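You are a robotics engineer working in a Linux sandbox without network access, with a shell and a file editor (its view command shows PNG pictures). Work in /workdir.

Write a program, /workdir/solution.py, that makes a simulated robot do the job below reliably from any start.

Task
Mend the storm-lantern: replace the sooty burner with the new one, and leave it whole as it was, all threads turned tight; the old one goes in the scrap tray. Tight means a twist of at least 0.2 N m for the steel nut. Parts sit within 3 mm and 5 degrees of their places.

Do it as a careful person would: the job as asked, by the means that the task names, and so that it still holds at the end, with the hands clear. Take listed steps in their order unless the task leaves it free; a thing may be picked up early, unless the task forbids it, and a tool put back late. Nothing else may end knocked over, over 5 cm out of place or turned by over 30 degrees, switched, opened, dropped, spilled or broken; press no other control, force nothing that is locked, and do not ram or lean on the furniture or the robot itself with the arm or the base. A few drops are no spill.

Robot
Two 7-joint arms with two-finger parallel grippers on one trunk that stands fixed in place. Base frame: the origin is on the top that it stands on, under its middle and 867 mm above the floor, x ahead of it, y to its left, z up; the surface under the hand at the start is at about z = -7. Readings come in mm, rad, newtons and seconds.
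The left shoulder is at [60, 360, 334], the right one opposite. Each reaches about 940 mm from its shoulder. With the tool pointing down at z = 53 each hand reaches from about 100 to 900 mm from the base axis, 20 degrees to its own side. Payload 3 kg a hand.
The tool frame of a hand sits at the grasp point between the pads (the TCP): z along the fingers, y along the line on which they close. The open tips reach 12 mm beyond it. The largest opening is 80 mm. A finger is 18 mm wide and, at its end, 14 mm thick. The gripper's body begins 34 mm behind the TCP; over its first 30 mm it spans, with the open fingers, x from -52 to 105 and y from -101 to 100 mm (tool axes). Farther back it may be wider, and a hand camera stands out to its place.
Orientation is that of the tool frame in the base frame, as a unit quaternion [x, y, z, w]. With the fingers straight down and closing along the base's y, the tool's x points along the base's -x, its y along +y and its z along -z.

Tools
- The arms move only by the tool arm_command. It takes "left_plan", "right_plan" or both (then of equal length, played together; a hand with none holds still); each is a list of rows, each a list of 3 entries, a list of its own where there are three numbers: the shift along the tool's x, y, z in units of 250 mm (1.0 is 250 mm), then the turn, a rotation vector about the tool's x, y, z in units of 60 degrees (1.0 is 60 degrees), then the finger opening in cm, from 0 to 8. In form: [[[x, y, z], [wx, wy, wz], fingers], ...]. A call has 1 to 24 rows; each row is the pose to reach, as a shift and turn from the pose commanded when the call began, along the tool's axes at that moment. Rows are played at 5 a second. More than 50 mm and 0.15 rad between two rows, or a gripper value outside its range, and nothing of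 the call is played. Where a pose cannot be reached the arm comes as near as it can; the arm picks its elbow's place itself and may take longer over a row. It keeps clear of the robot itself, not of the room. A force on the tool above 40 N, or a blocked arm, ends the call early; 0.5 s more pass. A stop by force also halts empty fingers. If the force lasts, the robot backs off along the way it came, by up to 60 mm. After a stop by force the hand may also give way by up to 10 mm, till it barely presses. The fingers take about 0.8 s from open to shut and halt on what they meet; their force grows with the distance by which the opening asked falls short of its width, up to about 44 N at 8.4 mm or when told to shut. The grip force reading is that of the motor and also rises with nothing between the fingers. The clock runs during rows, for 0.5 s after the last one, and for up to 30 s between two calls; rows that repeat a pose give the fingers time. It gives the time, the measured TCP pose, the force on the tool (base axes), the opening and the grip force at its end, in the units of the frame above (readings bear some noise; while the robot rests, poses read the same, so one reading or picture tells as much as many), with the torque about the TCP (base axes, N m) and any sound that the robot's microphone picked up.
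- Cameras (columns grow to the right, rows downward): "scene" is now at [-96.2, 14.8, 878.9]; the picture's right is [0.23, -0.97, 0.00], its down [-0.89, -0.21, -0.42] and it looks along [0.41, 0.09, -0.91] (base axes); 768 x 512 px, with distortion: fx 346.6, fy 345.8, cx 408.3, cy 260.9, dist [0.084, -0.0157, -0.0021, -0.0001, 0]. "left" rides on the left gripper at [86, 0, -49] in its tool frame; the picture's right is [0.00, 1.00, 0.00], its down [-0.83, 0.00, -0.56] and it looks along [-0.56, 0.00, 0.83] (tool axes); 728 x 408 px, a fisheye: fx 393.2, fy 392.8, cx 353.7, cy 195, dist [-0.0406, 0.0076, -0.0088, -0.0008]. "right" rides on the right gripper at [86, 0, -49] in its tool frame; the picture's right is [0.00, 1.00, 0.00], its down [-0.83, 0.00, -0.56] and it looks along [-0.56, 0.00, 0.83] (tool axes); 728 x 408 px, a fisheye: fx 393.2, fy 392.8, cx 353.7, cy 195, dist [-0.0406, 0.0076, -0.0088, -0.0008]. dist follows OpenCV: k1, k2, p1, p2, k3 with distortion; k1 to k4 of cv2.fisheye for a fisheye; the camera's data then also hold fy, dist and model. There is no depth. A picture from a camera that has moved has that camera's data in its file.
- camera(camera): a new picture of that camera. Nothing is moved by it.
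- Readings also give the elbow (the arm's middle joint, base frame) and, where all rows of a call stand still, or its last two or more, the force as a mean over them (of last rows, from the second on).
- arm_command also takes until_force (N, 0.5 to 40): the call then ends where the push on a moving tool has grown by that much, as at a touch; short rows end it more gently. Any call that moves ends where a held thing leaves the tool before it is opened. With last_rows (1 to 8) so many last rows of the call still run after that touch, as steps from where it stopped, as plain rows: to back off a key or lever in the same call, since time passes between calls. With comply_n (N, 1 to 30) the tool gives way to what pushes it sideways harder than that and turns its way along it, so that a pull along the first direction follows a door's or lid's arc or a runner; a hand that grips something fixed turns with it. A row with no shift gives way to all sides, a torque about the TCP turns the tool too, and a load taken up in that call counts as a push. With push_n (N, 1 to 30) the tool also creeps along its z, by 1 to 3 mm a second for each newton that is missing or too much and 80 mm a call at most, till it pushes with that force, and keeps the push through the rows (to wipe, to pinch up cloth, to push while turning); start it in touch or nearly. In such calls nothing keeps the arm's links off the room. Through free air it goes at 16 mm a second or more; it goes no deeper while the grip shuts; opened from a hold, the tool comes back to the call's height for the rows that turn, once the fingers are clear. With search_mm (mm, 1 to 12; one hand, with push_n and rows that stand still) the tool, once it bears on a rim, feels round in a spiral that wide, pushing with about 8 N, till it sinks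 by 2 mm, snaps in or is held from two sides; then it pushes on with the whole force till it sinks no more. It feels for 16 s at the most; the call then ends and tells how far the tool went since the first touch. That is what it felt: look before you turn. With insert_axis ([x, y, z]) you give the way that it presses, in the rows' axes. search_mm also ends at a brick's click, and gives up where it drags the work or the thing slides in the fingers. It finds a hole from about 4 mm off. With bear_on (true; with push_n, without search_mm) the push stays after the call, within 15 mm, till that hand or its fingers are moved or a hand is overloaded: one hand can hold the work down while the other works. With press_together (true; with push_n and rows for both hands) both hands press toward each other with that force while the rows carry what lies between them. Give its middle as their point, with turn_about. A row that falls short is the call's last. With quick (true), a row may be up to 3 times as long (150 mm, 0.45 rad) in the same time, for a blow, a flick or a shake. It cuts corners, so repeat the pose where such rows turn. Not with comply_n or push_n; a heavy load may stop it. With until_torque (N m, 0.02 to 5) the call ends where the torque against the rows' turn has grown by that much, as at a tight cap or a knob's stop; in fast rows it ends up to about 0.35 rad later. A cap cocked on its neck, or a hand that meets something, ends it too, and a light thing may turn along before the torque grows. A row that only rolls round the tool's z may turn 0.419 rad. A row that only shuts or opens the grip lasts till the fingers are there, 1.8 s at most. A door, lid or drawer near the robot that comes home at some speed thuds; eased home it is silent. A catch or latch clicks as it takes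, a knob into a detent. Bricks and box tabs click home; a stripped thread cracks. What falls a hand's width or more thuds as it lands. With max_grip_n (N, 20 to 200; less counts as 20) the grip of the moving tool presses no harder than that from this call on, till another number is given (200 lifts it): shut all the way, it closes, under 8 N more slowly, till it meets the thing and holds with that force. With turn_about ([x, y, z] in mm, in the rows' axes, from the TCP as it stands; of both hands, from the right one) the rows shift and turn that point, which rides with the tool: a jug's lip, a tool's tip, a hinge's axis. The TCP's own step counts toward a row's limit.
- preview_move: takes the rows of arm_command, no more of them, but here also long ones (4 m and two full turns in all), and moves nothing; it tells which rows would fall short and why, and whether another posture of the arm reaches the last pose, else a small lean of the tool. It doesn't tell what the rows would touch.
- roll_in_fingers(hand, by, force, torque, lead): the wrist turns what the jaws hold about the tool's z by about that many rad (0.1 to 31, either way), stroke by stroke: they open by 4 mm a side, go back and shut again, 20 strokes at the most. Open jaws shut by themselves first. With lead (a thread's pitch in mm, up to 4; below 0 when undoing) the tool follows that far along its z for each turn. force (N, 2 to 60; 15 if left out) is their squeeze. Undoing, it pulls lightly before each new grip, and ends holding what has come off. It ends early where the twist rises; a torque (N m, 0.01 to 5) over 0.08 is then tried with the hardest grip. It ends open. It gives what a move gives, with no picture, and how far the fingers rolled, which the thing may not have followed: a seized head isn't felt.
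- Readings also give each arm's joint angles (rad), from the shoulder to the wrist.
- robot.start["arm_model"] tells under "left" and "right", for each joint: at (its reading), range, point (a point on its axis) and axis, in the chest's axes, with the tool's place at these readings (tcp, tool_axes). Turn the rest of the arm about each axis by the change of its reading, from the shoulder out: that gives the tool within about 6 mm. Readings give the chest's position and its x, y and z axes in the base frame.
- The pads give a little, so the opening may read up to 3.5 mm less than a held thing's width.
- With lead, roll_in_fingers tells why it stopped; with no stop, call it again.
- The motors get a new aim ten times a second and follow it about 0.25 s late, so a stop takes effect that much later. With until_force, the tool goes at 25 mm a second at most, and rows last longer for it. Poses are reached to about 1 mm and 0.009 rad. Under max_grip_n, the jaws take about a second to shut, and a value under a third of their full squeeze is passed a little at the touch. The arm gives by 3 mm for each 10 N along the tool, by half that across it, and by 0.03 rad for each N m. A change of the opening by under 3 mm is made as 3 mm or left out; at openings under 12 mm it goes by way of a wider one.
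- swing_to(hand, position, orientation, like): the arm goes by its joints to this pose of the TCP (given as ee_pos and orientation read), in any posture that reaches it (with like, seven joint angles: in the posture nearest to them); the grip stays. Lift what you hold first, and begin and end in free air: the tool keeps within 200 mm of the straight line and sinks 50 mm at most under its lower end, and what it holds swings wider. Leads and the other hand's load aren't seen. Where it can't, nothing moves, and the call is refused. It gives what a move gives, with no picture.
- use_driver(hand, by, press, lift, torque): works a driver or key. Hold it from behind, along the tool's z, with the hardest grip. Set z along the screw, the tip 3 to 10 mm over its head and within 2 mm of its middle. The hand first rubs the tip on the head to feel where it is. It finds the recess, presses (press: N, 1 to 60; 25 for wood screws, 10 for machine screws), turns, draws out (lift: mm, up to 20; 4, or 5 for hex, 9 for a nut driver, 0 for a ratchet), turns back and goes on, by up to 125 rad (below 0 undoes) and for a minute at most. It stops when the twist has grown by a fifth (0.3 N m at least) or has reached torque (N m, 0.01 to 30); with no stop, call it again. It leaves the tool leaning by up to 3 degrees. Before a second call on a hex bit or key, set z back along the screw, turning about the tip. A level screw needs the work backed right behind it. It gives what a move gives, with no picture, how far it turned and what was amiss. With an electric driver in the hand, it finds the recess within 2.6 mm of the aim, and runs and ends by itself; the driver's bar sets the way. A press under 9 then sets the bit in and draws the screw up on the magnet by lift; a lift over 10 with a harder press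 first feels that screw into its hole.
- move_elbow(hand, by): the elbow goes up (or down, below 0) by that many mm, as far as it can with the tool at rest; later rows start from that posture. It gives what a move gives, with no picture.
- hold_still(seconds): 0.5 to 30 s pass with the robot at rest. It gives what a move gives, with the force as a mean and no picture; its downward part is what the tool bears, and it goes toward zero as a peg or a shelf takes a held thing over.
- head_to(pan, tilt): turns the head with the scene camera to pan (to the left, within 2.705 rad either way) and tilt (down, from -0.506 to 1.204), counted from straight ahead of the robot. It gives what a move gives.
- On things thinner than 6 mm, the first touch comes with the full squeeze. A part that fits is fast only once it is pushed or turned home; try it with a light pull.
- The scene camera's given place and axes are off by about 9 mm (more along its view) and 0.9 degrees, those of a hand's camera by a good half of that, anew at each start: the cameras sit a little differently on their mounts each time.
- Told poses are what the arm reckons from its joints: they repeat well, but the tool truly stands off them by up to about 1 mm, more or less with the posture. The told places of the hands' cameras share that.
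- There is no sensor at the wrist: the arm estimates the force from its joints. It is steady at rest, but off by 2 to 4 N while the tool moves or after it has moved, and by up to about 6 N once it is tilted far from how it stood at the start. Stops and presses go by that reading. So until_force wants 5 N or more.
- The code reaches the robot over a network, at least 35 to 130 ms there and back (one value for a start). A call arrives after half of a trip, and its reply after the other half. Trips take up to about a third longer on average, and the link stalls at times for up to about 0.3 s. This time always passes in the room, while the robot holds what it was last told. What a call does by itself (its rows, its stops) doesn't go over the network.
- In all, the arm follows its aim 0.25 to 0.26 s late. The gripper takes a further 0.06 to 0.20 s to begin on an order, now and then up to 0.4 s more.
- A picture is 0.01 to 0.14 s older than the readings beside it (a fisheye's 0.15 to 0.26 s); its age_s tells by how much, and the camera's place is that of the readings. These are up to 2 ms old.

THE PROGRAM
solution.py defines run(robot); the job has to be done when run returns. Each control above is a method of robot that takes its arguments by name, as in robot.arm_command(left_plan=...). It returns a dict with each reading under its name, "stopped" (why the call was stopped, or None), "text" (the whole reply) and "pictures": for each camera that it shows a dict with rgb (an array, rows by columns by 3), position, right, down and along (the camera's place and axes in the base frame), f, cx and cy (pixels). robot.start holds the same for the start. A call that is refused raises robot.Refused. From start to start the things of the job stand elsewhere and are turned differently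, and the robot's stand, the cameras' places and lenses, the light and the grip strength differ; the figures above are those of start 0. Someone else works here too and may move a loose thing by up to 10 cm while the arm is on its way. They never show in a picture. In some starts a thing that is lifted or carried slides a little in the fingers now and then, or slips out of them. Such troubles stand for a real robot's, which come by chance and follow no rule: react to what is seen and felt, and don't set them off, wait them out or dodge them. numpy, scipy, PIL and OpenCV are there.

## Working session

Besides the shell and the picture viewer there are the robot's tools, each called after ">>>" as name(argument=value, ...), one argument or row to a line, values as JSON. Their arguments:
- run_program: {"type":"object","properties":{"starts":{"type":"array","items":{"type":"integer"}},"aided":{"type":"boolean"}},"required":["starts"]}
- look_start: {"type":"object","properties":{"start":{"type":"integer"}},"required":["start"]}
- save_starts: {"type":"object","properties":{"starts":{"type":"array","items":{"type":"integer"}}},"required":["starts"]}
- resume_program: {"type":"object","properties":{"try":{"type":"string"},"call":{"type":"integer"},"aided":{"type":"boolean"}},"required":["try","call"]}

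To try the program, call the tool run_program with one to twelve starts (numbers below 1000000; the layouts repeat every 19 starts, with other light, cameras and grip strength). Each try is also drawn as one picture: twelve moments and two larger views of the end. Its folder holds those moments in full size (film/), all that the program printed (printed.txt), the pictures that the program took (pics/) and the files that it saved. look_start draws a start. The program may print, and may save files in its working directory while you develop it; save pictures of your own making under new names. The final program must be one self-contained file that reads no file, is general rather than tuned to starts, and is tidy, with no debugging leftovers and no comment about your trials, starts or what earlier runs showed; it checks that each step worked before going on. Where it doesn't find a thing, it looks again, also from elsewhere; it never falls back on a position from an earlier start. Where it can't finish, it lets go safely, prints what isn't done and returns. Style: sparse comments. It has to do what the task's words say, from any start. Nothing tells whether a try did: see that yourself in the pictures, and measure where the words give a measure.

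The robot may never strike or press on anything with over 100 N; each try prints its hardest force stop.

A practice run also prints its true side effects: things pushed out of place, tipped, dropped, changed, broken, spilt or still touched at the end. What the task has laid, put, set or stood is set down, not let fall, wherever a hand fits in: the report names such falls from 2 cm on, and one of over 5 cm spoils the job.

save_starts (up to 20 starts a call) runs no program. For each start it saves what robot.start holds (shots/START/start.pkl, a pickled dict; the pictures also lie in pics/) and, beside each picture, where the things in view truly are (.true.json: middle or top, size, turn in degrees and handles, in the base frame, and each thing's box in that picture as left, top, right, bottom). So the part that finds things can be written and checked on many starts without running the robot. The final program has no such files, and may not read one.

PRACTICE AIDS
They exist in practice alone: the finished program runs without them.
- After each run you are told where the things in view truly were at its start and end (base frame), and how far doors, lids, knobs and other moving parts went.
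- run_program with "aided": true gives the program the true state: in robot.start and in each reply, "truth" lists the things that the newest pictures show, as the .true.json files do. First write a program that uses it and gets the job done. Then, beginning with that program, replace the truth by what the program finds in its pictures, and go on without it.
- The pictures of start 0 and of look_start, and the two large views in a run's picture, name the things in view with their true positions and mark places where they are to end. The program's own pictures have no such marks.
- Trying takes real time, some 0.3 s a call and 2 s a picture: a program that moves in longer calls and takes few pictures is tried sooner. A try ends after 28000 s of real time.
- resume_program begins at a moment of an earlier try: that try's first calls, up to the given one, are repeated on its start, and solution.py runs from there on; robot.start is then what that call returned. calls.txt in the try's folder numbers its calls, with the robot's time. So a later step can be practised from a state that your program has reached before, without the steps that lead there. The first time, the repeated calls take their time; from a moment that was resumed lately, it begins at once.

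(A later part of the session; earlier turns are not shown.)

```bash
cd /workdir && cat src/b_vision.py
```

```text
# ---------------------------------------------------------------- vision

# Weights of the relative step in red, green and blue from outside to inside, and of any step.
CUES = {'red': (1, -1, 0, 0), 'brass': (0, 1, -1, .15), 'blue': (-1, 0, 1, 0), 'rim': (-3, 0, 4, 0),
        'dark': (-.33, -.33, -.33, 0), 'white': (.2, .3, .5, 0), 'hollow': (0, -1, 0, 0), 'soot': (-.5, 0, -1, 0),
        **dict.fromkeys(('steel', 'face', 'post', 'hole'), (0, 0, 0, 1))}
# Mean and spread of log red/green, log green/blue and log brightness, counted from the table's wood.
TINTS = {'red': ((.62, -.27, -.6), (.25, .2, 1)), 'brass': ((.08, .42, -.3), (.12, .22, 1)),
         'blue': ((-.46, -.53, -.5), (.2, .2, 1)), 'steel': ((-.2, -.32, 0), (.09, .12, .6)),
         'glass': ((-.14, -.18, 0), (.06, .1, .4)), 'soot': ((-.13, -.23, -1.15), (.15, .2, .5))}
HUE = (1, -.3, .09)  # this mix of the three cancels the wood's grain
CELL = 4
GRID = np.stack(np.meshgrid(np.arange(60., 600, CELL), np.arange(-720., 720, CELL), indexing='ij'), -1)
ON_ROBOT = (GRID[..., 0] < 145) & (np.abs(np.abs(GRID[..., 1]) - 360) < 105)
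COARSE, FINE = (12, 9, 7, 5, 4, 3, 2, 1.5, 1.2, 1.2), (4, 3, 2, 1.5, 1.2, 1.2)


class View:
    """A picture from a hand's camera."""

    def __init__(self, picture, tool, camera, opening):
        self.lens, self.tool, self.camera = picture, tool, camera
        self.rgb = cv2.GaussianBlur(picture['rgb'].astype(np.float32), (0, 0), 0.6)
        self.hand = [Body(FINGER, tool @ np.diag([1, s, 1, 1]) @ frame((0, opening / 2, 0))) for s in (1, -1)]

    @property
    def pose(self):
        return self.tool @ self.camera.pose

    def project(self, points):
        p, lens = carry(inv(self.pose), points), self.lens
        r = np.hypot(p[..., 0], p[..., 1]) + 1e-9
        t = np.minimum(np.arctan2(r, p[..., 2]), 1.3)
        scale = t * np.polyval([*lens['dist'][3::-1], 1], t * t) / r
        return p[..., :2] * scale[..., None] * (lens['f'], lens['fy']) + (lens['cx'], lens['cy'])

    def sees(self, uv):
        return ((uv > 3) & (uv < np.array(self.rgb.shape[1::-1]) - 4)).all(-1)

    def tones(self, hidden=()):
        """Colours in the terms of TINTS; NaN where the hand or a hidden body is."""
        log = np.log(cv2.GaussianBlur(self.rgb, (0, 0), 1) + 8)
        tones = np.dstack([log[..., 0] - log[..., 1], log[..., 1] - log[..., 2], log.mean(2)])
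        woody = (np.abs(tones[..., :2] - (.24, .36)) < (.15, .22)).all(2)
        if woody.any():
            tones -= np.median(tones[woody], axis=0)
        mask = np.zeros(tones.shape[:2], np.uint8)
        for body in [*self.hand, *hidden]:
            for solid in body.solids:
                uv = self.project(carry(body.world, solid.points))
                if self.sees(uv).any():
                    cv2.fillConvexPoly(mask, cv2.convexHull(uv.astype(np.int32)), 1)
        tones[morph(mask, cv2.MORPH_DILATE, 7)] = np.nan
        return tones

    def flatten(self, image, z):
        """The image laid on GRID at that height; NaN outside the picture."""
        uv = self.project(np.dstack([GRID, np.full(GRID.shape[:2], z)]))
        return np.where(self.sees(uv), sample(image, uv), np.nan)


def disc(radius):
    return cv2.getStructuringElement(cv2.MORPH_ELLIPSE, (2 * radius + 1,) * 2)


def morph(mask, how, radius):
    return cv2.morphologyEx(mask.astype(np.uint8), how, disc(radius)) > 0


def cells(points):
    """The columns and rows of GRID that lie under the points."""
    return (points[..., 1::-1] - GRID[0, 0, ::-1]) / CELL


def footprints(things):
    mask = np.zeros(GRID.shape[:2], np.uint8)
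    for thing in things:
        cv2.fillConvexPoly(mask, cv2.convexHull(cells(thing.points).round().astype(np.int32)), 1)
    return mask > 0


def sample(image, uv):
    return cv2.remap(np.asarray(image, np.float32), uv.astype(np.float32), None, cv2.INTER_LINEAR,
                     borderMode=cv2.BORDER_REPLICATE)


def outline(view, body, scene):
    """Visible points on the body's silhouettes, with their pixels, outward normals and paints."""
    world, eye = body.world, view.pose[:3, 3]
    own_eye = carry(inv(world), eye)
    pieces = [(np.zeros((0, 3)), np.zeros((0, 3)), np.zeros(0, str))]
    for solid in body.solids:
        ahead, rays = unit(solid.middle - own_eye), solid.points - own_eye
        if solid.paint is None or (rays @ ahead).min() < 5:
            continue
        across = unit(np.cross(ahead, (.3, .5, .8)))
        flat = np.c_[rays @ across, rays @ np.cross(ahead, across)] / (rays @ ahead)[:, None] * view.lens['f']
        rim = cv2.convexHull(flat.astype(np.float32), returnPoints=False).ravel()
        rim = np.r_[rim, rim[0]]
        arc = np.r_[0, np.cumsum(norm(np.diff(flat[rim], axis=0), axis=1))]
        count = int(np.clip(arc[-1] / 4, 10, 120))
        at = np.interp((np.arange(count) + .5) / count * arc[-1], arc, np.arange(len(arc)))
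        a, b = solid.points[rim[at.astype(int)]], solid.points[rim[at.astype(int) + 1]]
        pieces.append((a + (b - a) * (at % 1)[:, None], unit(b - a), np.full(count, solid.paint)))
    own, along, paint = (np.concatenate(x) for x in zip(*pieces))
    points = carry(world, own)
    uv = view.project(points)
    shown = view.sees(uv) & ((paint != 'bore') | (np.abs(along[:, 2]) > .9))
    for other in [*scene, *view.hand] if shown.any() else ():
        back = inv(other.world)
        theirs, their_eye = carry(back, points), carry(back, eye)
        for solid in other.solids:
            hidden, backed = solid.cut(theirs, their_eye)
            shown &= ~hidden & ~(backed & (paint == str(solid.paint)))
    tangent = unit(view.project(carry(world, own + 0.1 * along)) - uv)
    normal = tangent[:, ::-1] * (1, -1) * np.linalg.det(world)
    return points[shown], uv[shown], normal[shown], paint[shown]


def nearest_edges(view, uv, normal, paint, slack):
    """For each outline pixel: how far along its normal a fitting edge lies, and a weight from 0 to 1."""
    if not len(uv):
        return np.zeros((2, 0))
    steps = np.arange(-2.5 * slack - 4, 2.5 * slack + 4.01, 0.5)
    line = uv[:, None] + normal[:, None] * steps[:, None]
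    tangent = normal[:, None, ::-1] * (-1, 1)
    profile = sum(sample(view.rgb, line + k * tangent) for k in (-1.2, 0, 1.2)) / 3
    behind = gaussian_filter1d(profile, 10, axis=1) + 12
    change = -6 * gaussian_filter1d(profile, 1.2, axis=1, order=1) / behind
    cue = np.array([CUES.get(p, (0, 0, 0, 0)) for p in paint])
    edge = (change * cue[:, None, :3]).sum(2) + cue[:, 3:] * np.sqrt((change ** 2).mean(2))
    if 'glass' in paint:  # glass only draws the colour behind it a little toward grey
        edge += 3 * (change * unit((82, 82, 77) / behind - 1)).sum(2) * ~cue.any(1)[:, None]
        edge /= 1 + (maximum_filter1d(norm(change * behind, axis=2), 9) / 65) ** 6
    edge = np.maximum(edge, 0)
    before, here, after, steps = edge[:, :-2], edge[:, 1:-1], edge[:, 2:], steps[1:-1]
    weight = ((here >= before) & (here > after)) * here ** 2 / (here ** 2 + .15 ** 2) * np.exp(-.5 * (steps / slack) ** 2)
    offset = steps + .25 * np.clip((after - before) / np.maximum(2 * here - before - after, 1e-9), -1, 1)
    best = np.arange(len(uv)), weight.argmax(1)
    return offset[best], weight[best]


def fit(views, free, scene, slacks=FINE):
    """Move the free bodies, each within its spread (3 shifts, 3 turns), till outlines and edges agree."""
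    spread = np.concatenate(list(free.values())).astype(float)
    moved = np.zeros(len(spread))
    for slack in slacks:
        stiffness, pull = np.diag(spread ** -2), -moved / spread ** 2
        for view in views:
            for body in [*scene, *view.hand]:
                movers = [(6 * k, b) for k, b in enumerate(free) if b in (body, body.base, view.camera)]
                if not movers:
                    continue
                points, uv, normal, paint = outline(view, body, scene)
                offset, weight = nearest_edges(view, uv, normal, paint, slack)
                slope = ((view.project(points[:, None] + .1 * np.eye(3)) - uv[:, None]) * normal[:, None]).sum(2) / .1
                jacobian = np.zeros((len(points), len(spread)))
                for k, mover in movers:
                    if mover is view.camera:
                        axes, pivot = -view.tool[:3, :3], view.pose[:3, 3]
                    else:
                        axes, pivot = world_of(mover.base)[:3, :3], mover.centre
                    jacobian[:, k:k + 6] = np.c_[slope @ axes, np.radians(np.cross(points - pivot, slope) @ axes)]
                weighted = jacobian.T * weight / max(slack, 3) ** 2
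                stiffness += weighted @ jacobian
                pull += weighted @ offset
        step = np.linalg.solve(stiffness, pull)
        moved += step
        for body, own_step in zip(free, step.reshape(-1, 6)):
            body.nudge(own_step)


def match(views, thing, scene, slack=1.5):
    """The share of the outline of a thing, and of what it carries, that the pictures confirm."""
    bodies = [thing] + [body for body in scene if body.base is thing]
    weights = np.concatenate([nearest_edges(view, *outline(view, body, scene)[1:], slack)[1]
                              for view in views for body in bodies])
    return weights.sum() / (len(weights) + 5)


def in_sight(views, thing, scene):
    """How many points of the thing's outline nothing hides."""
    return sum(len(outline(view, thing, scene)[0]) for view in views)


def track(views, thing, spread, scene):
    """Fit one thing, anew from poses close by while its outline is in doubt; give its match."""
    rng, start, best = np.random.default_rng(0), thing.pose, (-1, None)
    for k in range(14 if thing.paint == 'glass' else 6):
        thing.pose = start if k < 2 else best[1]
        thing.nudge((k > 1) * .6 * np.minimum(spread, 4) * rng.normal(size=6))
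        fit(views, {thing: spread}, scene, COARSE if k == 1 else FINE)
        score = match(views, thing, scene)
        if score > best[0] + .02:
            best = score, thing.pose
        if k and best[0] > .45 and thing.paint != 'glass':
            break
    score, thing.pose = best
    return score


def top_view(views, images, z):
    layers = np.array([view.flatten(image, z) for view, image in zip(views, images)])
    return np.nansum(layers, axis=0) / (np.isfinite(layers).sum(0) + .2)


def contrast(layer, points, rim=3):
    """At each cell: the layer's mean in the footprint of the points, less its mean on a rim round it."""
    corners = np.round(points[:, 1::-1] / CELL).astype(np.int32)
    half = int(np.abs(corners).max()) + rim
    inside = cv2.fillConvexPoly(np.zeros((2 * half + 1,) * 2), cv2.convexHull(corners + half), 1)
    outside = cv2.dilate(inside, disc(rim)) - inside
    return cv2.filter2D(layer, -1, inside / inside.sum() - outside / outside.sum(), borderType=cv2.BORDER_CONSTANT)


def likeness(tones, paint):
    if paint == 'glass':
        return np.clip(tones @ (-5, -5, -1.5), -1, 1.5) * (np.abs(tones) < (.3, .4, .8)).all(2)
    mean, spread = TINTS[paint]
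    return np.exp(-.5 * (((tones - mean) / spread) ** 2).sum(2))


def sightings(views, thing, scene, bench):
    """Places where the thing's colour stands out, best first, each as the poses it may have there."""
    images = [likeness(view.tones(), thing.paint) for view in views]
    poses = [thing.resting(tilt, yaw) for tilt in thing.tilts
             for yaw in (range(0, 180, 15) if not thing.round else range(0, 360, 30) if tilt % 180 else (0,))]
    shape = np.concatenate([carry(frame() if body is thing else body.pose, solid.points) for body in scene
                            for solid in body.solids if thing in (body, body.base) and solid.paint == thing.paint])
    scores, layers, ground = np.zeros((len(poses), *GRID.shape[:2])), {}, bench.level(GRID, scene[1:])
    for score, pose in zip(scores, poses):
        points = carry(pose, shape)
        storeys = [points[chosen] for chosen in (points[:, 2] < 100, points[:, 2] >= 100) if chosen.any()]
        for storey in storeys:
            z = round(storey[:, 2].mean(), -1)
            if z not in layers:
                layers[z] = top_view(views, images, ground + z)
            score += contrast(layers[z], storey) / len(storeys)
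    scores *= np.where(bench.bare, 1, .5 * ~ON_ROBOT)
    least = max(0.1, 0.4 * scores.max())
    for _ in range(5):
        i, j = np.unravel_index(scores.argmax(), scores.shape)[1:]
        here = scores[:, i, j]
        if here.max() < least:
            return
        place = frame((*GRID[i, j], ground[i, j]))
        yield [place @ pose for pose, score in zip(poses, here) if score > (.5 if thing.round else .9) * here.max()]
        scores[:, norm(GRID - GRID[i, j], axis=2) < 1.5 * thing.radius + 15] = 0


def find(views, thing, others, bench, dismissed=()):
    """Set the thing where the pictures show it best, and tell how well they do."""
    scene, last, loose = [thing, *others], thing.pose, isinstance(thing, Part)
    taken = [*dismissed, *(other.bulk for other in others if loose and isinstance(other, Part))]

    def rate(pose):
        thing.pose = pose
        return match(views, thing, scene, 4)

    def refine(pose):
        thing.pose = pose
        fit(views, {thing: thing.spread(15, 4)}, scene, COARSE)
        score = match(views, thing, scene)
        if score > .2:
            score = track(views, thing, thing.spread(4, 1), scene)
        if loose and .2 < score < .5 and len(views) == 1:
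            level = score, thing.pose
            askew = track(views, thing, (4, 4, 4, 15, 15, 15), scene) - .15, thing.pose
            score, thing.pose = max(level, askew, key=FIRST)
        vacant = all(norm(thing.bulk - place) > 22 for place in taken)
        far = last is not None and norm((last - thing.pose)[:2, 3]) > 200
        return vacant * score * (.7 if far else 1), thing.pose

    seeds = [] if last is None else [last, thing.goal] if loose else [last]
    for poses in sightings(views, thing, scene, bench):
        seeds += sorted(poses, key=rate)[-3:] + poses[:thing.round]
    score, thing.pose = max([(0, last), *map(refine, seeds)], key=FIRST)
    return score


class Bench:
    """The table: where the work board lies, what is bare wood, and where other things may stand."""

    def __init__(self):
        self.board, self.top, self.table, self.clutter = frame(), 0., 0., np.zeros((0, 3))
        self.bare = ~ON_ROBOT

    def chart(self, views, scene, lantern):
        self.top = lantern.world[2, 3]
        self.table = self.top + BOARD[0, 2]
        tones = [view.tones(scene) for view in views]
        odd = [morph(morph((np.abs(t @ HUE) > .06) | (np.abs(t[..., 1]) > .2) | (t[..., 2] < -.9), cv2.MORPH_OPEN, 1),
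                     cv2.MORPH_CLOSE, 8) + 0 * t[..., 0] for t in tones]
        self.fit_board(views, [np.where(o[..., None] == 0, t, np.nan) for t, o in zip(tones, odd)], scene)

        def wood_behind(z):
            return np.any([view.flatten(image, z) < .5 for view, image in zip(views, odd)], axis=0)

        redness = top_view(views, [np.clip(t @ (1, -.4, 0), -.06, .06) for t in tones], self.table)
        other_wood = cv2.medianBlur(redness.astype(np.float32), 5) > .031
        known = morph(ON_ROBOT | footprints(scene), cv2.MORPH_DILATE, 5)
        taken = morph((other_wood | ~wood_behind(self.table)) & ~known, cv2.MORPH_OPEN, 2)
        taken[-3:] = taken[:, :4] = taken[:, -4:] = True
        self.bare = ~taken & ~ON_ROBOT
        beyond, heights = self.overhang(GRID), self.table + np.arange(10, 400, 30)
        layers = [taken, taken, taken & (beyond > 0)]
        for z in heights[3:]:
            above = morph(layers[-1], cv2.MORPH_DILATE, 3) & morph(taken, cv2.MORPH_DILATE, 6)
            layers.append(above & ~wood_behind(z))
        solid = np.array(layers)[:, ::4, ::4]
        solid[heights < 220] |= ((np.abs(beyond - 170) < 12) & (GRID[..., 0] > 300))[::4, ::4]  # glass shows no colour
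        k, i, j = np.nonzero(solid & ~binary_erosion(solid, border_value=1))
        self.clutter = np.c_[GRID[4 * i, 4 * j], heights[k]]

    def fit_board(self, views, tones, scene):
        """The board is yellower than the table and has a thin shadow round it."""
        yellow = top_view(views, [-np.clip(t @ HUE, -.035, .025) for t in tones], self.top)
        light = top_view(views, [t[..., 2] - cv2.GaussianBlur(t[..., 2], (25, 25), 8) for t in tones], self.top)
        turns, scores = [frame(turn=UP * yaw) for yaw in range(-40, 41)], []
        for turn in turns:
            score = contrast(yellow, carry(turn, BOARD), 8) + .3 * contrast(light, carry(turn, BOARD), 1)
            for thing in (thing for thing in scene if not isinstance(thing, Part)):
                score[(np.abs((thing.centre[:2] - GRID) @ turn[:2, :2]) > BOARD[-1, :2] - 30).any(2)] *= .6
            scores.append(score)
        k, i, j = np.unravel_index(np.argmax(scores), np.shape(scores))
        self.board = frame((*GRID[i, j], self.top)) @ turns[k]

    def overhang(self, xy):
        return (np.abs((xy - self.board[:2, 3]) @ self.board[:2, :2]) - BOARD[-1, :2]).max(-1)

    def level(self, xy, things=()):
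        """The height of the wood, or of the lantern's tank where that is among the things."""
        z = np.where(self.overhang(xy) < 0, self.top, self.table)
        for tank in (thing for thing in things if thing.solids is TANK):
            z = np.where(norm(xy - tank.centre[:2], axis=-1) < 60, tank.world[2, 3] + 45, z)
        return z

    def room(self, things):
        """For each cell, the distance to anything but bare wood."""
        return CELL * cv2.distanceTransform((self.bare & ~footprints(things)).astype(np.uint8), cv2.DIST_L2, 5)
```

```bash
cd /workdir && cat src/c_arm.py
```

```text
# ---------------------------------------------------------------- arms

# The hand as blocks in the tool's frame: middle, half size, corner radius. The first is a finger.
HAND = np.array([(0, 7.25, -12, 9.5, 7.25, 22.5, 0), (0, 0, -44, 23, 101, 10, 8), (0, 0, -82, 32, 103, 28, 15),
                 (-38, 0, -64, 14, 17, 19, 0), (86, 0, -54, 20, 16, 24, 0), (50, 0, -70, 30, 9, 15, 0),
                 (0, 0, -123, 45, 45, 13, 45), (0, 0, -215, 90, 90, 80, 90)])
CORNERS = np.concatenate([block[:3] + block[3:6] * list(product((-1, 1), repeat=3)) for block in HAND])
# The wrist and forearm as rows of balls: distance up the forearm, sideways spread, radius.
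LINKS = (0, 85, 66), (90, 70, 62), (180, 40, 65)
# The robot's two pedestals and its mast.
TRUNK = np.concatenate([lathe(None, *((r, z) for z in range(0, 450, 25))).points[::4] + (x, y, 0)
                        for x, y, r in ((60, 360, 68), (60, -360, 68), (0, 0, 40))])


def hand_gaps(pose, opening, points, blocks=HAND):
    """The distance from each block of the hand to the nearest of the points."""
    local = carry(inv(pose), points)
    local = np.r_[local[(np.abs(local[:, :2]) < 170).all(1) & (local[:, 2] < 150)], [(0, 0, 500)]]
    local = np.repeat(local[None], len(blocks), 0)
    local[0, :, 1] = np.abs(local[0, :, 1]) - opening / 2 - .665 * np.clip(-5 - local[0, :, 2], 0, 20)
    out = np.abs(local - blocks[:, None, :3]) - blocks[:, None, 3:6]
    side = norm(np.maximum(out[..., :2] + blocks[:, None, 6:], 0), axis=2) - blocks[:, 6:]
    return np.hypot(np.maximum(side, 0), np.maximum(out[..., 2], 0)).min(1)


def laden(points):
    """The hand's blocks and one more round the points of its load."""
    return np.r_[HAND, [(*(points.max(0) + points.min(0)) / 2, *np.ptp(points, axis=0) / 2, 0)]]


class Arm:
    def __init__(self, robot, side):
        self.robot, self.side, self.sign = robot, side, 1 if side == 'left' else -1
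        self.shoulder = np.array([60., 360 * self.sign, 334])
        self.rest, self.parked = hand_pose((380, 770 * self.sign, 450), 40 * self.sign), False
        self.read(robot.start)
        self.aim, self.gap, self.load, self.grasp = self.world, 80, None, None
        self.target, self.refused = self.rest, []
        picture = robot.start['pictures'][side]
        told = frame(picture['position'], rotvec(np.array([picture[k] for k in ('right', 'down', 'along')]).T))
        self.camera = Body([], inv(self.world) @ told, self)

    def read(self, reply):
        turn = Rotation.from_quat(reply[self.side + '_orientation']).as_rotvec(degrees=True)
        self.world = frame(reply[self.side + '_ee_pos'], turn)
        self.opening, self.joints = reply[self.side + '_grip_width'], reply[self.side + '_joint angles']
        self.twist, self.elbow = reply[self.side + '_ft_torque'][2], reply[self.side + '_elbow'] - self.shoulder

    def posture(self, pose):
        """With the elbow up: the wrist's centre from the shoulder, the forearm's way, the way on to the hand."""
        axis = pose[:3, 2]
        wrist = pose[:3, 3] - 207 * axis - self.shoulder
        offset = outward = unit(wrist * (1, 1, 0))
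        for _ in range(3):
            centre = wrist - 88 * offset
            span = norm(centre)
            dip = np.arccos(min((span ** 2 + 47624) / (785.6 * span), 1)) + .21 - np.arcsin(centre[2] / span)
            forearm = unit(centre * (1, 1, 0)) * np.cos(dip) - UP * np.sin(dip)
            offset = unit(forearm + outward - axis * (axis @ (forearm + outward)))
        return centre, forearm, offset

    def strain(self, pose):
        """How awkward the pose is; infinite where it is out of reach."""
        centre, forearm, offset = self.posture(pose)
        span, roll = norm(centre), wrap(bearing(-offset @ pose[:3, :2]) + 45 * self.sign)
        across = unit(np.array([-centre[1], centre[0], 0]))
        kinked = pose[:3, 2] @ np.cross(across, forearm) < .4 * abs(pose[:3, 2] @ across) - .15
        cramped = norm(pose[:2, 3] - self.shoulder[:2] * (1, -1)) < max(215 - pose[2, 3] / 6, 180)
        fold = 209 - np.hypot(norm(centre[:2]), max(centre[2], 0))
        if kinked or cramped or fold > 0 or span > 712 or abs(roll) > 148:
            return np.inf
        return ((span - 450) / 240) ** 4 + 10 * np.exp(fold / 20) + (roll / 150) ** 4 + 6 * norm(pose[:2, 2])

    def link_gap(self, pose, points):
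        centre, forearm, offset = self.posture(pose)
        sides = np.outer((-1, 0, 1), np.cross(pose[:3, 2], offset))
        return min(cdist(self.shoulder + centre - up * forearm + spread * sides, points).min(initial=1e3) - radius
                   for up, spread, radius in LINKS)

    def polar(self, pose):
        lean, out = swing(-UP, pose[:3, 2]), pose[:3, 3] - self.shoulder
        yaw, middle = bearing(-(frame(turn=-lean) @ pose)[:3, 0]), bearing(out) - 45 * self.sign
        return np.array([norm(out[:2]), bearing(out), pose[2, 3], *lean[:2], middle + wrap(yaw - middle)])

    def path(self, start, *goals, step=45, turn=8):
        """Poses that lead round the arm's own base and keep the wrist within its range."""
        poses = []
        for a, b in zip((start,) + goals, goals):
            first, last, farthest = self.polar(a), self.polar(b), max(a[0, 3], b[0, 3], 400)
            count, excess = 1, 1
            while excess >= 1:
                count = int(np.ceil(count * excess))
                leg = [a]
                for radius, azimuth, z, *lean, yaw in np.linspace(first, last, count + 1)[1:]:
                    x, y, _ = carry(frame(self.shoulder, UP * azimuth), (radius, 0, 0))
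                    leg.append(frame((min(x, farthest), y, z), (*lean, 0)) @ hand_pose((0, 0, 0), yaw))
                excess = (np.array([apart(p, q) for p, q in zip(leg, leg[1:])]) / (step, turn)).max() - 1e-6
            poses += leg[1:]
        return poses

    def plan(self, poses):
        moves = [inv(self.aim) @ pose for pose in poses]
        return {self.side + '_plan': [[(m[:3, 3] / 250).tolist(), (rotvec(m) / 60).tolist(), self.gap / 10] for m in moves]}

    def can_reach(self, *goals):
        try:
            reply = self.robot.preview_move(**self.plan(self.path(self.aim, *goals, step=180, turn=45)))
        except self.robot.Refused:
            return False
        return 'fall short' not in reply['text']

    def refuse(self, trouble):
        self.refused.append(self.target)
        raise Setback(trouble)

    def play(self, poses, **options):
        """Run through the poses; tell whether an expected touch ended it."""
        for k in range(0, len(poses), 24):
            rows = poses[k:k + 24]
            reply = self.robot.arm_command(**self.plan(rows), **options)
            self.read(reply)
            trouble = reply['stopped'] or ('a pose was out of reach' if 'out of reach' in reply['text'] else '')
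            touched = 'as much as was asked' in trouble
            if touched:
                way = unit(rows[-1][:3, 3] - self.aim[:3, 3])
                self.aim = frame(way * (way @ (self.world - rows[-1])[:3, 3])) @ rows[-1]
            else:
                self.aim = self.world if trouble else rows[-1]
            if self.load and self.opening < self.load.width - 5:
                raise Setback(f'the {self.load.name} left the fingers')
            if touched:
                return True
            if trouble:
                self.refuse(trouble)
        return False

    def move(self, *goals, step=45, turn=8, **options):
        return self.play(self.path(self.aim, *goals, step=step, turn=turn) + [goals[-1]], **options)

    def repose(self, pose, like):
        """Go to a pose close by, in the posture nearest to these joint angles."""
        with suppress(self.robot.Refused):
            reply = self.robot.swing_to(hand=self.side, position=pose[:3, 3].tolist(), like=[float(q) for q in like],
                                        orientation=Rotation.from_matrix(pose[:3, :3]).as_quat().tolist())
            self.read(reply)
            self.aim = self.world if reply['stopped'] else pose

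    def straighten(self, leeway):
        """Bring the elbow back over the line from the shoulder to the wrist."""
        out = unit(self.posture(self.aim)[0] * (1, 1, 0))
        if abs(self.joints[2]) > leeway:
            if self.strain(raised(self.aim, 30)) < np.inf:
                self.move(raised(self.aim, 30))
            for stages in range(int(abs(self.joints[2]) / .9) + 1, 0, -1):
                like = np.array(self.joints)
                like[[0, 2]] += ((-self.sign * np.radians(bearing(out)), 0) - like[[0, 2]]) / stages
                self.repose(self.aim, like)
        if abs(self.joints[2]) > .9 and abs(np.cross(out, self.elbow)[2]) > 130:
            self.refuse('the arm would have to twist')

    def draw_back(self):
        """Go straight back and up, away from the tall things at the far side of the table."""
        shift = np.array([min(380 - self.aim[0, 3], 0), 0, max(450 - self.aim[2, 3], 0)])
        self.play([frame(shift * k / 12) @ self.aim for k in range(1, 13)])

    def tuck(self):
        """Turn the shoulder out of the other arm's way."""
        self.repose(self.rest, (.6, -.5, -1.25, 1.9, -.45, 1.45, .2))
        self.parked = True

    def creep(self, goal, step=5):
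        """A slow move on which nothing should be met."""
        start = self.aim
        if self.move(goal, step=step, until_force=12):
            self.move(start, step=10)
            self.refuse('the hand met something')

    def settle(self, goal):
        """Come down to a pose in steps, taking out the error that the joints' friction leaves."""
        for height in (6, 3, 0):
            self.move(raised(goal, height))
            error = (self.world - self.aim)[:3, 3]
            self.aim = frame(error) @ self.aim
            if norm(error[:2]) < .3:
                break

    def revolve(self, angle, rise=0., turn=23.8):
        """Turn about the vertical through the grasp point."""
        count = int(abs(angle) / (turn if self.aim[2, 2] < -.9999 else min(turn, 8))) + 1
        poses = [raised(turned(self.aim, angle * k / count), rise * k / count) for k in range(1, count + 1)]
        self.play(poses + poses[-1:])

    def fingers(self, gap, **options):
        self.gap = gap
        self.play([self.aim] * 2, **options)

    def grip(self, part, squeeze=None):
        self.fingers(part.width - 14, max_grip_n=squeeze or part.squeeze)
        if abs(self.opening - part.width) > 3.5:
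            self.fingers(part.gap)
            raise Setback(f'the fingers did not close on the {part.name}')

    def hold(self, part):
        part.attach(self)
        if part.round:
            part.pose = part.pose @ frame(turn=UP * (bearing(part.pose[1]) - 90))
        part.pose[1, 3] = 0
        self.load, self.grasp = part, part.pose

    def let_go(self, home):
        part, self.load = self.load, None
        part.attach(home)
        self.fingers(part.gap)

    def recover(self):
        """After a setback: give up a load that is gone, and let go of what isn't a load."""
        if self.load and self.opening < self.load.width - 5:
            self.load.lost = True
            self.let_go(None)
        if self.load is None and self.gap < self.opening - 3:
            self.fingers(min(self.opening + 10, 80))
            self.move(backed(self.aim, 36), step=15)

    def snap(self):
        return View(self.robot.camera(camera=self.side)['pictures'][self.side], self.world, self.camera, self.opening)
```

```bash
cd /workdir && sed -n 1,340p src/d_job.py
```

```text
# ---------------------------------------------------------------- handling

SURE = 0.36  # the share of its outline that a thing has to show
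STEEP = -.55  # the fingers point down by at least this much
TRIES = 14


class Handler:
    """Finds things, takes parts and puts them down."""

    def __init__(self, robot, things):
        self.arms, self.things, self.bench = [Arm(robot, 'left'), Arm(robot, 'right')], things, Bench()
        self.active, self.misfit, self.detours, self.booked = self.arms[0], 0, 0, []

    @property
    def scene(self):
        return [thing for thing in self.things if not thing.lost and not getattr(thing.base, 'lost', False)]

    def others(self, thing):
        return [other for other in self.things if other.base is thing or other in self.scene and other is not thing]

    def obstacles(self, *but):
        """Points on the robot and on things; as hands come from above, the space under a thing counts too."""
        clouds = [thing.points for thing in self.scene if thing not in but and thing.base not in self.arms]
        return np.concatenate([TRUNK] + [points[::1 + 2 * bool(drop)] - UP * drop for points in clouds
                                         for drop in np.arange(0, max(points[:, 2].min() - 30, 1), 40)])

    def effort(self, arm, pose):
        if pose[2, 2] > STEEP or any(max(apart(pose, other)) < 25 for other in arm.refused):
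            return np.inf
        return arm.strain(pose) + (arm is not self.active)

    def crowding(self, arm, pose, gap, points):
        corners = carry(pose, CORNERS)
        gaps = np.r_[hand_gaps(pose, gap, points), (corners[:, 2] - self.bench.level(corners[:, :2])).min()]
        if gaps.min() < 1.2:
            return np.inf
        links = arm.link_gap(pose, points[len(TRUNK):])
        clutter = min(*hand_gaps(pose, gap, self.bench.clutter), arm.link_gap(pose, self.bench.clutter))
        return (4 / gaps).sum() + 20 * np.exp(-links / 9) + 18 * np.exp(-clutter / 22) + 15 * (clutter < 3)

    def choose(self, options, gap, points):
        """Of options (extra cost, arm, hand pose), the one of least cost in all, with that cost."""
        best = np.inf, None, None
        rated = [(extra + self.effort(arm, pose), arm, pose) for extra, arm, pose in options if extra < np.inf]
        for cost, arm, pose in sorted(rated, key=FIRST):
            if cost >= best[0]:
                break
            cost += self.crowding(arm, pose, gap, points)
            if cost < best[0]:
                best = cost, arm, pose
        return best

    def travel(self, arm, goal, target=None):
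        """With the other arm parked, go to the goal; a target is where the hand is to go from there."""
        self.active, arm.parked, arm.target = arm, False, goal if target is None else target
        for other in self.arms:
            if other is not arm:
                self.park(other)
        far = self.cross(arm, goal)
        arm.straighten(.35 if far else .9)
        if far and not arm.can_reach(goal, arm.target):
            arm.refuse('the arm cannot get there')
        if max(apart(arm.aim, goal)) > 2:
            arm.move(goal, step=30)

    def park(self, arm):
        if not arm.parked:
            self.cross(arm, arm.rest)
            arm.tuck()

    def cross(self, arm, goal):
        """Go up and over to above the goal, no higher than things demand; tell whether that was far."""
        things, blocks = self.obstacles(), laden(carry(arm.load.pose, arm.load.cloud)) if arm.load else HAND
        points = np.r_[things, self.bench.clutter]
        way = max(apart(raised(arm.aim, (goal - arm.aim)[2, 3]), goal))
        if way < 4:
            return False
        least = 240 if len(self.scene) < len(self.things) else 170 if way > 60 else -np.inf
        z = max(min(arm.aim[2, 3], goal[2, 3]), least + (arm.load.height if arm.load else 0))
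        while True:
            up, over = (raised(pose, max(z - pose[2, 3], 0)) for pose in (arm.aim, goal))
            if z > 380 or all(hand_gaps(pose, arm.gap, points, blocks).min() > 14
                              and arm.link_gap(pose, things[len(TRUNK):]) > 25 for pose in arm.path(up, over, step=20)):
                break
            z += 20
        for pose in (up, over):
            if max(apart(arm.aim, pose)) > 2:
                arm.move(pose, step=30 if arm.load else 45)
        return way > 20

    def survey(self, shift=0):
        views = []
        for arm in sorted(self.arms, key=lambda arm: arm is not self.active):
            for y in () if arm.load else (160, 480) if arm is self.active else (480, 160):
                self.travel(arm, hand_pose((344 + 50 * abs(shift), y * arm.sign + 70 * shift, 390), 25 * shift, 30))
                views.append(arm.snap())
        return views

    def look_at(self, thing):
        """A picture from close by of where the thing is thought to be, if a free hand can take one."""
        target, others = np.r_[thing.centre[:2], thing.points[:, 2].max()], self.others(thing)

        def hidden(eye):
            return np.any([solid.cut(carry(inv(other.world), thing.points[::12]), carry(inv(other.world), eye))[0]
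                           for other in others if other.base is not thing for solid in other.solids], axis=0).mean()

        options = []
        for arm, yaw, pitch, distance in product(self.arms, range(0, 360, 20), (-20, 0, 25, 50), (130, 185, 240)):
            pose = backed(hand_pose(target, yaw, pitch), distance)
            if not arm.load and self.effort(arm, pose) < np.inf:
                options.append((distance / 30 + 15 * hidden((pose @ arm.camera.pose)[:3, 3]), arm, pose))
        _, arm, pose = self.choose(options, 80, self.obstacles(thing))
        if arm is None:
            return []
        arm.gap = 80
        self.travel(arm, pose)
        return [arm.snap()]

    def locate(self, thing, views=None):
        """Look for a thing where it was last, then all over the table; only a close look settles it."""
        for shift in (0, 1, -1):
            dismissed = []
            for _ in range(4):
                if thing.pose is not None:
                    place, close = thing.bulk, self.look_at(thing)
                    seen = close and find(close, thing, self.others(thing), self.bench, dismissed) > SURE
                    if seen and norm(thing.bulk - place) < 60:
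                        thing.lost = False
                        if isinstance(thing, Part) and thing.seated:
                            thing.attach(thing.home)
                        return
                    dismissed.append(place)
                    if seen:
                        continue
                views = views or self.survey(shift)
                if not find(views, thing, self.others(thing), self.bench, dismissed):
                    thing.pose = None
            views = None
        raise Failure(f'the {thing.name} was not found')

    def watch(self, arm, thing):
        """Bring what the hand holds, a thing and what it stands on up to date with a new picture."""
        views = [arm.snap()]
        if arm.load:
            self.follow_load(views, arm.load)
        if thing.base is None:
            self.follow(views, thing)
        elif thing is not arm.load:
            self.follow(views, thing.base)
            if track(views, thing, thing.spread(1, 2), self.scene) < SURE / 2:
                self.lose(thing)
                raise Setback(f'the {thing.name} is not in its place')

    @staticmethod
    def lose(part):
        part.attach(None)
        part.lost = True

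    def follow(self, views, thing):
        if in_sight(views, thing, self.scene) < 40:
            return
        before, rise = thing.pose, 2
        if thing.solids is TANK and abs(self.bench.top - before[2, 3]) < 5:
            thing.pose, rise = raised(before, self.bench.top - before[2, 3]), .1
        if track(views, thing, thing.spread(3, rise), self.scene) < SURE:
            thing.lost, thing.pose = True, before
            if find(views, thing, self.others(thing), self.bench) < SURE:
                thing.pose = before
            raise Setback(f'the {thing.name} is not where it was')
        if max(apart(before, thing.pose)) > 8:
            raise Setback(f'the {thing.name} has moved')

    def follow_load(self, views, part):
        """A held part may slide down, or swivel between the pads."""
        held, down = part.pose, -part.base.world[2, :3] * (1, 0, 1)
        best, spread = (SURE / 2, held), (4, .1, 2 if part.paint == 'glass' else 4, .3, 6, .3 if part.round else 4)
        for angle in sorted(range(-90, 91, 15), key=abs):
            for slide in (0, 4, 8):
                part.pose = frame(down * slide, (0, angle, 0)) @ held
                score = track(views, part, spread, self.scene) * min(in_sight(views, part, self.scene) / 90, 1)
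                best = max(best, (score - slide / 150 - (apart(held, part.pose)[1] > 8) / 9, part.pose), key=FIRST)
            if best[0] > SURE:
                break
        part.pose = best[1]
        if apart(held, part.pose)[1] > 8:
            raise Setback(f'the {part.name} has turned in the fingers')

    def grasps(self, part, pose, gone=()):
        """For each arm and way of holding the part at that pose: the least cost and the hand's pose."""
        points, found = np.r_[self.obstacles(part, *gone), carry(pose, part.cloud)], {}
        floor = carry(pose, part.cloud)[:, 2].min()
        if not part.round:
            ways = [(0,), (180,)]
        elif abs(pose[2, 2]) > .95:
            ways = [range(0, 360, 6)]
        else:
            ways = [bearing(pose[2]) + np.array([0, 180])]
        for (way, spins), bend in product(enumerate(ways), range(-180, 180, 10)):
            hands = [pose @ hand_pose(UP * (part.waist if bend else part.height), spin, bend) for spin in spins]
            hands = [raised(hand, max(floor + 2 - carry(hand, CORNERS[:8])[:, 2].min(), 0)) for hand in hands]
            for arm in self.arms:
                cost, _, hand = self.choose([(0, arm, hand) for hand in hands], part.gap, points)
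                if hand is not None:
                    found[arm, bend, way] = cost, hand
        return found

    def rests(self, part, grasp):
        """The tilts at which a part can be set down from that grasp, the most upright first."""
        grasp = frame(turn=UP * (90 - bearing(grasp[:, 1]))) @ grasp
        hands = {s * tilt: part.resting(s * tilt, 0) @ grasp for tilt in part.tilts for s in (1, -1)}
        return [tilt for tilt, hand in hands.items() if hand[2, 2] < STEEP and carry(hand, CORNERS)[:, 2].min() > 1.2]

    def best_grasp(self, part, onward):
        """One of the onward grasps if that is handy, else one from which the part can be set down better."""
        options = []
        detour = 20 + 8 * self.detours + min((cost for cost, _ in onward.values()), default=0)
        for key, (cost, hand) in self.grasps(part, part.world).items():
            if key in onward:
                options.append((cost + onward[key][0], key, hand))
            for tilt in self.rests(part, inv(part.world) @ hand)[:1]:
                options.append((cost + detour + abs(tilt), key, hand))
        if not options:
            self.make_way(part)
            self.stuck(f'no hand can get at the {part.name}')
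        return min(options, key=FIRST)[1:]

    def take(self, part, onward=None):
        self.unload()
        (arm, *_), hand = self.best_grasp(part, onward or {})
        self.close_in(arm, part, hand)
        arm.grip(part)
        self.lift(arm, part)

    def unload(self):
        for arm in self.arms:
            if arm.load:
                self.set_aside(arm.load)

    def make_way(self, part):
        """Move a bigger part that stands close by."""
        near = [other for other in self.others(part) if isinstance(other, Part) and other.base is None
                and other.width > part.width and norm((other.bulk - part.bulk)[:2]) < 130]
        if near:
            self.book(part, part.world, self.grasps(part, part.world, near))
            self.take(min(near, key=lambda other: norm(other.bulk - part.bulk)))
            self.unload()

    def stuck(self, trouble):
        """With no way left, those that were given up get another chance."""
        for arm in self.arms:
            arm.refused.clear()
        raise Setback(trouble)

    def close_in(self, arm, part, hand):
        """Bring the open fingers round the part, looking from above what it stands on and from close by."""
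        grasp, arm.gap = inv(part.world) @ hand, part.gap
        above = part.base.top - carry(part.pose, UP * part.height)[2] if part.base else 0
        for rise in (above + 5, 0) if above > 10 else (0,):
            self.travel(arm, raised(backed(part.world @ grasp, 36), rise), part.world @ grasp)
            self.watch(arm, part)
        arm.settle(backed(part.world @ grasp, 22))
        arm.creep(part.world @ grasp)

    def lift(self, arm, part):
        """Draw the gripped part up, and see that what it sat on stays behind."""
        home, start = part.base, arm.aim
        arm.hold(part)
        arm.move(raised(start, part.depth + 4), step=4)
        views = [arm.snap()] if home else []
        if in_sight(views, home, self.scene) > 40 and track(views, home, home.spread(3, .1), self.scene) < SURE:
            arm.move(start, step=4)
            self.release(arm, home)
            raise Setback(f'the {part.name} did not come free')

    def spare_places(self, part, tilt):
        """Poses for the part on free wood on or near the board, with their costs."""
        room = self.bench.room(self.others(part))
        spots, space = GRID[::5, ::5].reshape(-1, 2), room[::5, ::5].ravel()
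        edge, foot = self.bench.overhang(spots), max(part.width, part.top * bool(tilt)) / 2
        costs = (norm(spots - part.centre[:2], axis=1) / 120 + (edge.clip(0) / 50) ** 1.5
                 + (25 + .7 * part.top + part.radius - space).clip(0) / 15)
        free = (spots[:, 0] > 170 + np.abs(spots[:, 1]).clip(0, 360) / 3) & (np.minimum(space, np.abs(edge)) > foot + 9)
        rests = [part.resting(tilt, yaw) for yaw in range(0, 360, 30)]
        for k, rest in product(np.flatnonzero(free)[costs[free].argsort()[:180]], rests):
            pose = frame((*spots[k], self.bench.level(spots[k]))) @ rest
            if sample(room, cells(carry(pose, part.cloud))[None]).min() > 10:
                yield costs[k] + apart(pose, part.world)[1] / 400, pose

    def retake_cost(self, part, pose, takers):
        """How awkward it would be to take the part from that pose; a lying one so that it can be stood up."""
        tilt = round(norm(swing(UP, pose[:3, 2])))
        hands = [pose @ hand_pose(UP * (part.waist if bend else part.height), spin, bend)
                 for bend in {share * tilt for share in (0, .4, -.4, .8, -.8)}
                 for spin in range(0, 360, 45 if part.round and not tilt else 180)]
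        options = [(extra, arm, hand) for arm, extra in takers.items() for hand in hands]
        return min(self.choose(options, part.gap, self.obstacles(part))[0], 80)

    def book(self, part, pose, grasps):
        """Keep other parts away from the room that this one and its best grasp need at that pose."""
        for _, hand in sorted(grasps.values(), key=FIRST)[:1]:
            self.booked.append((part, hand, laden(carry(inv(hand) @ pose, part.cloud))))

    def best_place(self, part, arm, grasp, takers):
        """The cost and pose of the best place for a part that is held like that and is to be taken again."""
        points, best = self.obstacles(part), (np.inf, None)
        for tilt in self.rests(part, grasp):
            for cost, pose in self.spare_places(part, tilt):
                if cost < best[0]:
                    cost += self.choose([(0, arm, pose @ grasp)], part.gap, points)[0]
                if cost < best[0]:
                    cost += sum(60 / (1 + hand_gaps(hand, other.gap, carry(pose, part.cloud), blocks).min())
                                for other, hand, blocks in self.booked if other is not part)
                if cost < best[0]:
                    cost += self.retake_cost(part, pose, dict.fromkeys(self.arms, 0) if tilt else takers) / 2
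                if cost < best[0]:
                    best = cost, pose
            if best[1] is not None:
                break
        return best

    def set_aside(self, part, onward=None):
        """Put the held part where it can be taken again: by the same hand, or by one with an onward grasp."""
        arm = part.base
        takers = {key[0]: cost for key, (cost, _) in sorted((onward or {}).items(), key=lambda item: -item[1][0])}
        takers = {taker: cost - min(takers.values()) for taker, cost in takers.items()} or {arm: 0}
        _, pose = self.best_place(part, arm, inv(part.pose), takers)
        if pose is None:
            part.pose = arm.grasp  # the table will right a part that has swivelled
            self.stuck(f'there is no room for the {part.name}')
        self.detours += 1
        self.set_down(part, pose @ inv(part.pose), None)

    def set_down(self, part, hand, home):
        """Lower the part till it bears on the table or the tray."""
        arm, place = part.base, inv(world_of(home)) @ hand @ part.pose
        self.travel(arm, raised(hand, 70), hand)
        self.watch(arm, home or part)
        hand = world_of(home) @ place @ inv(part.pose)
        arm.move(raised(hand, 24), step=20)
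```

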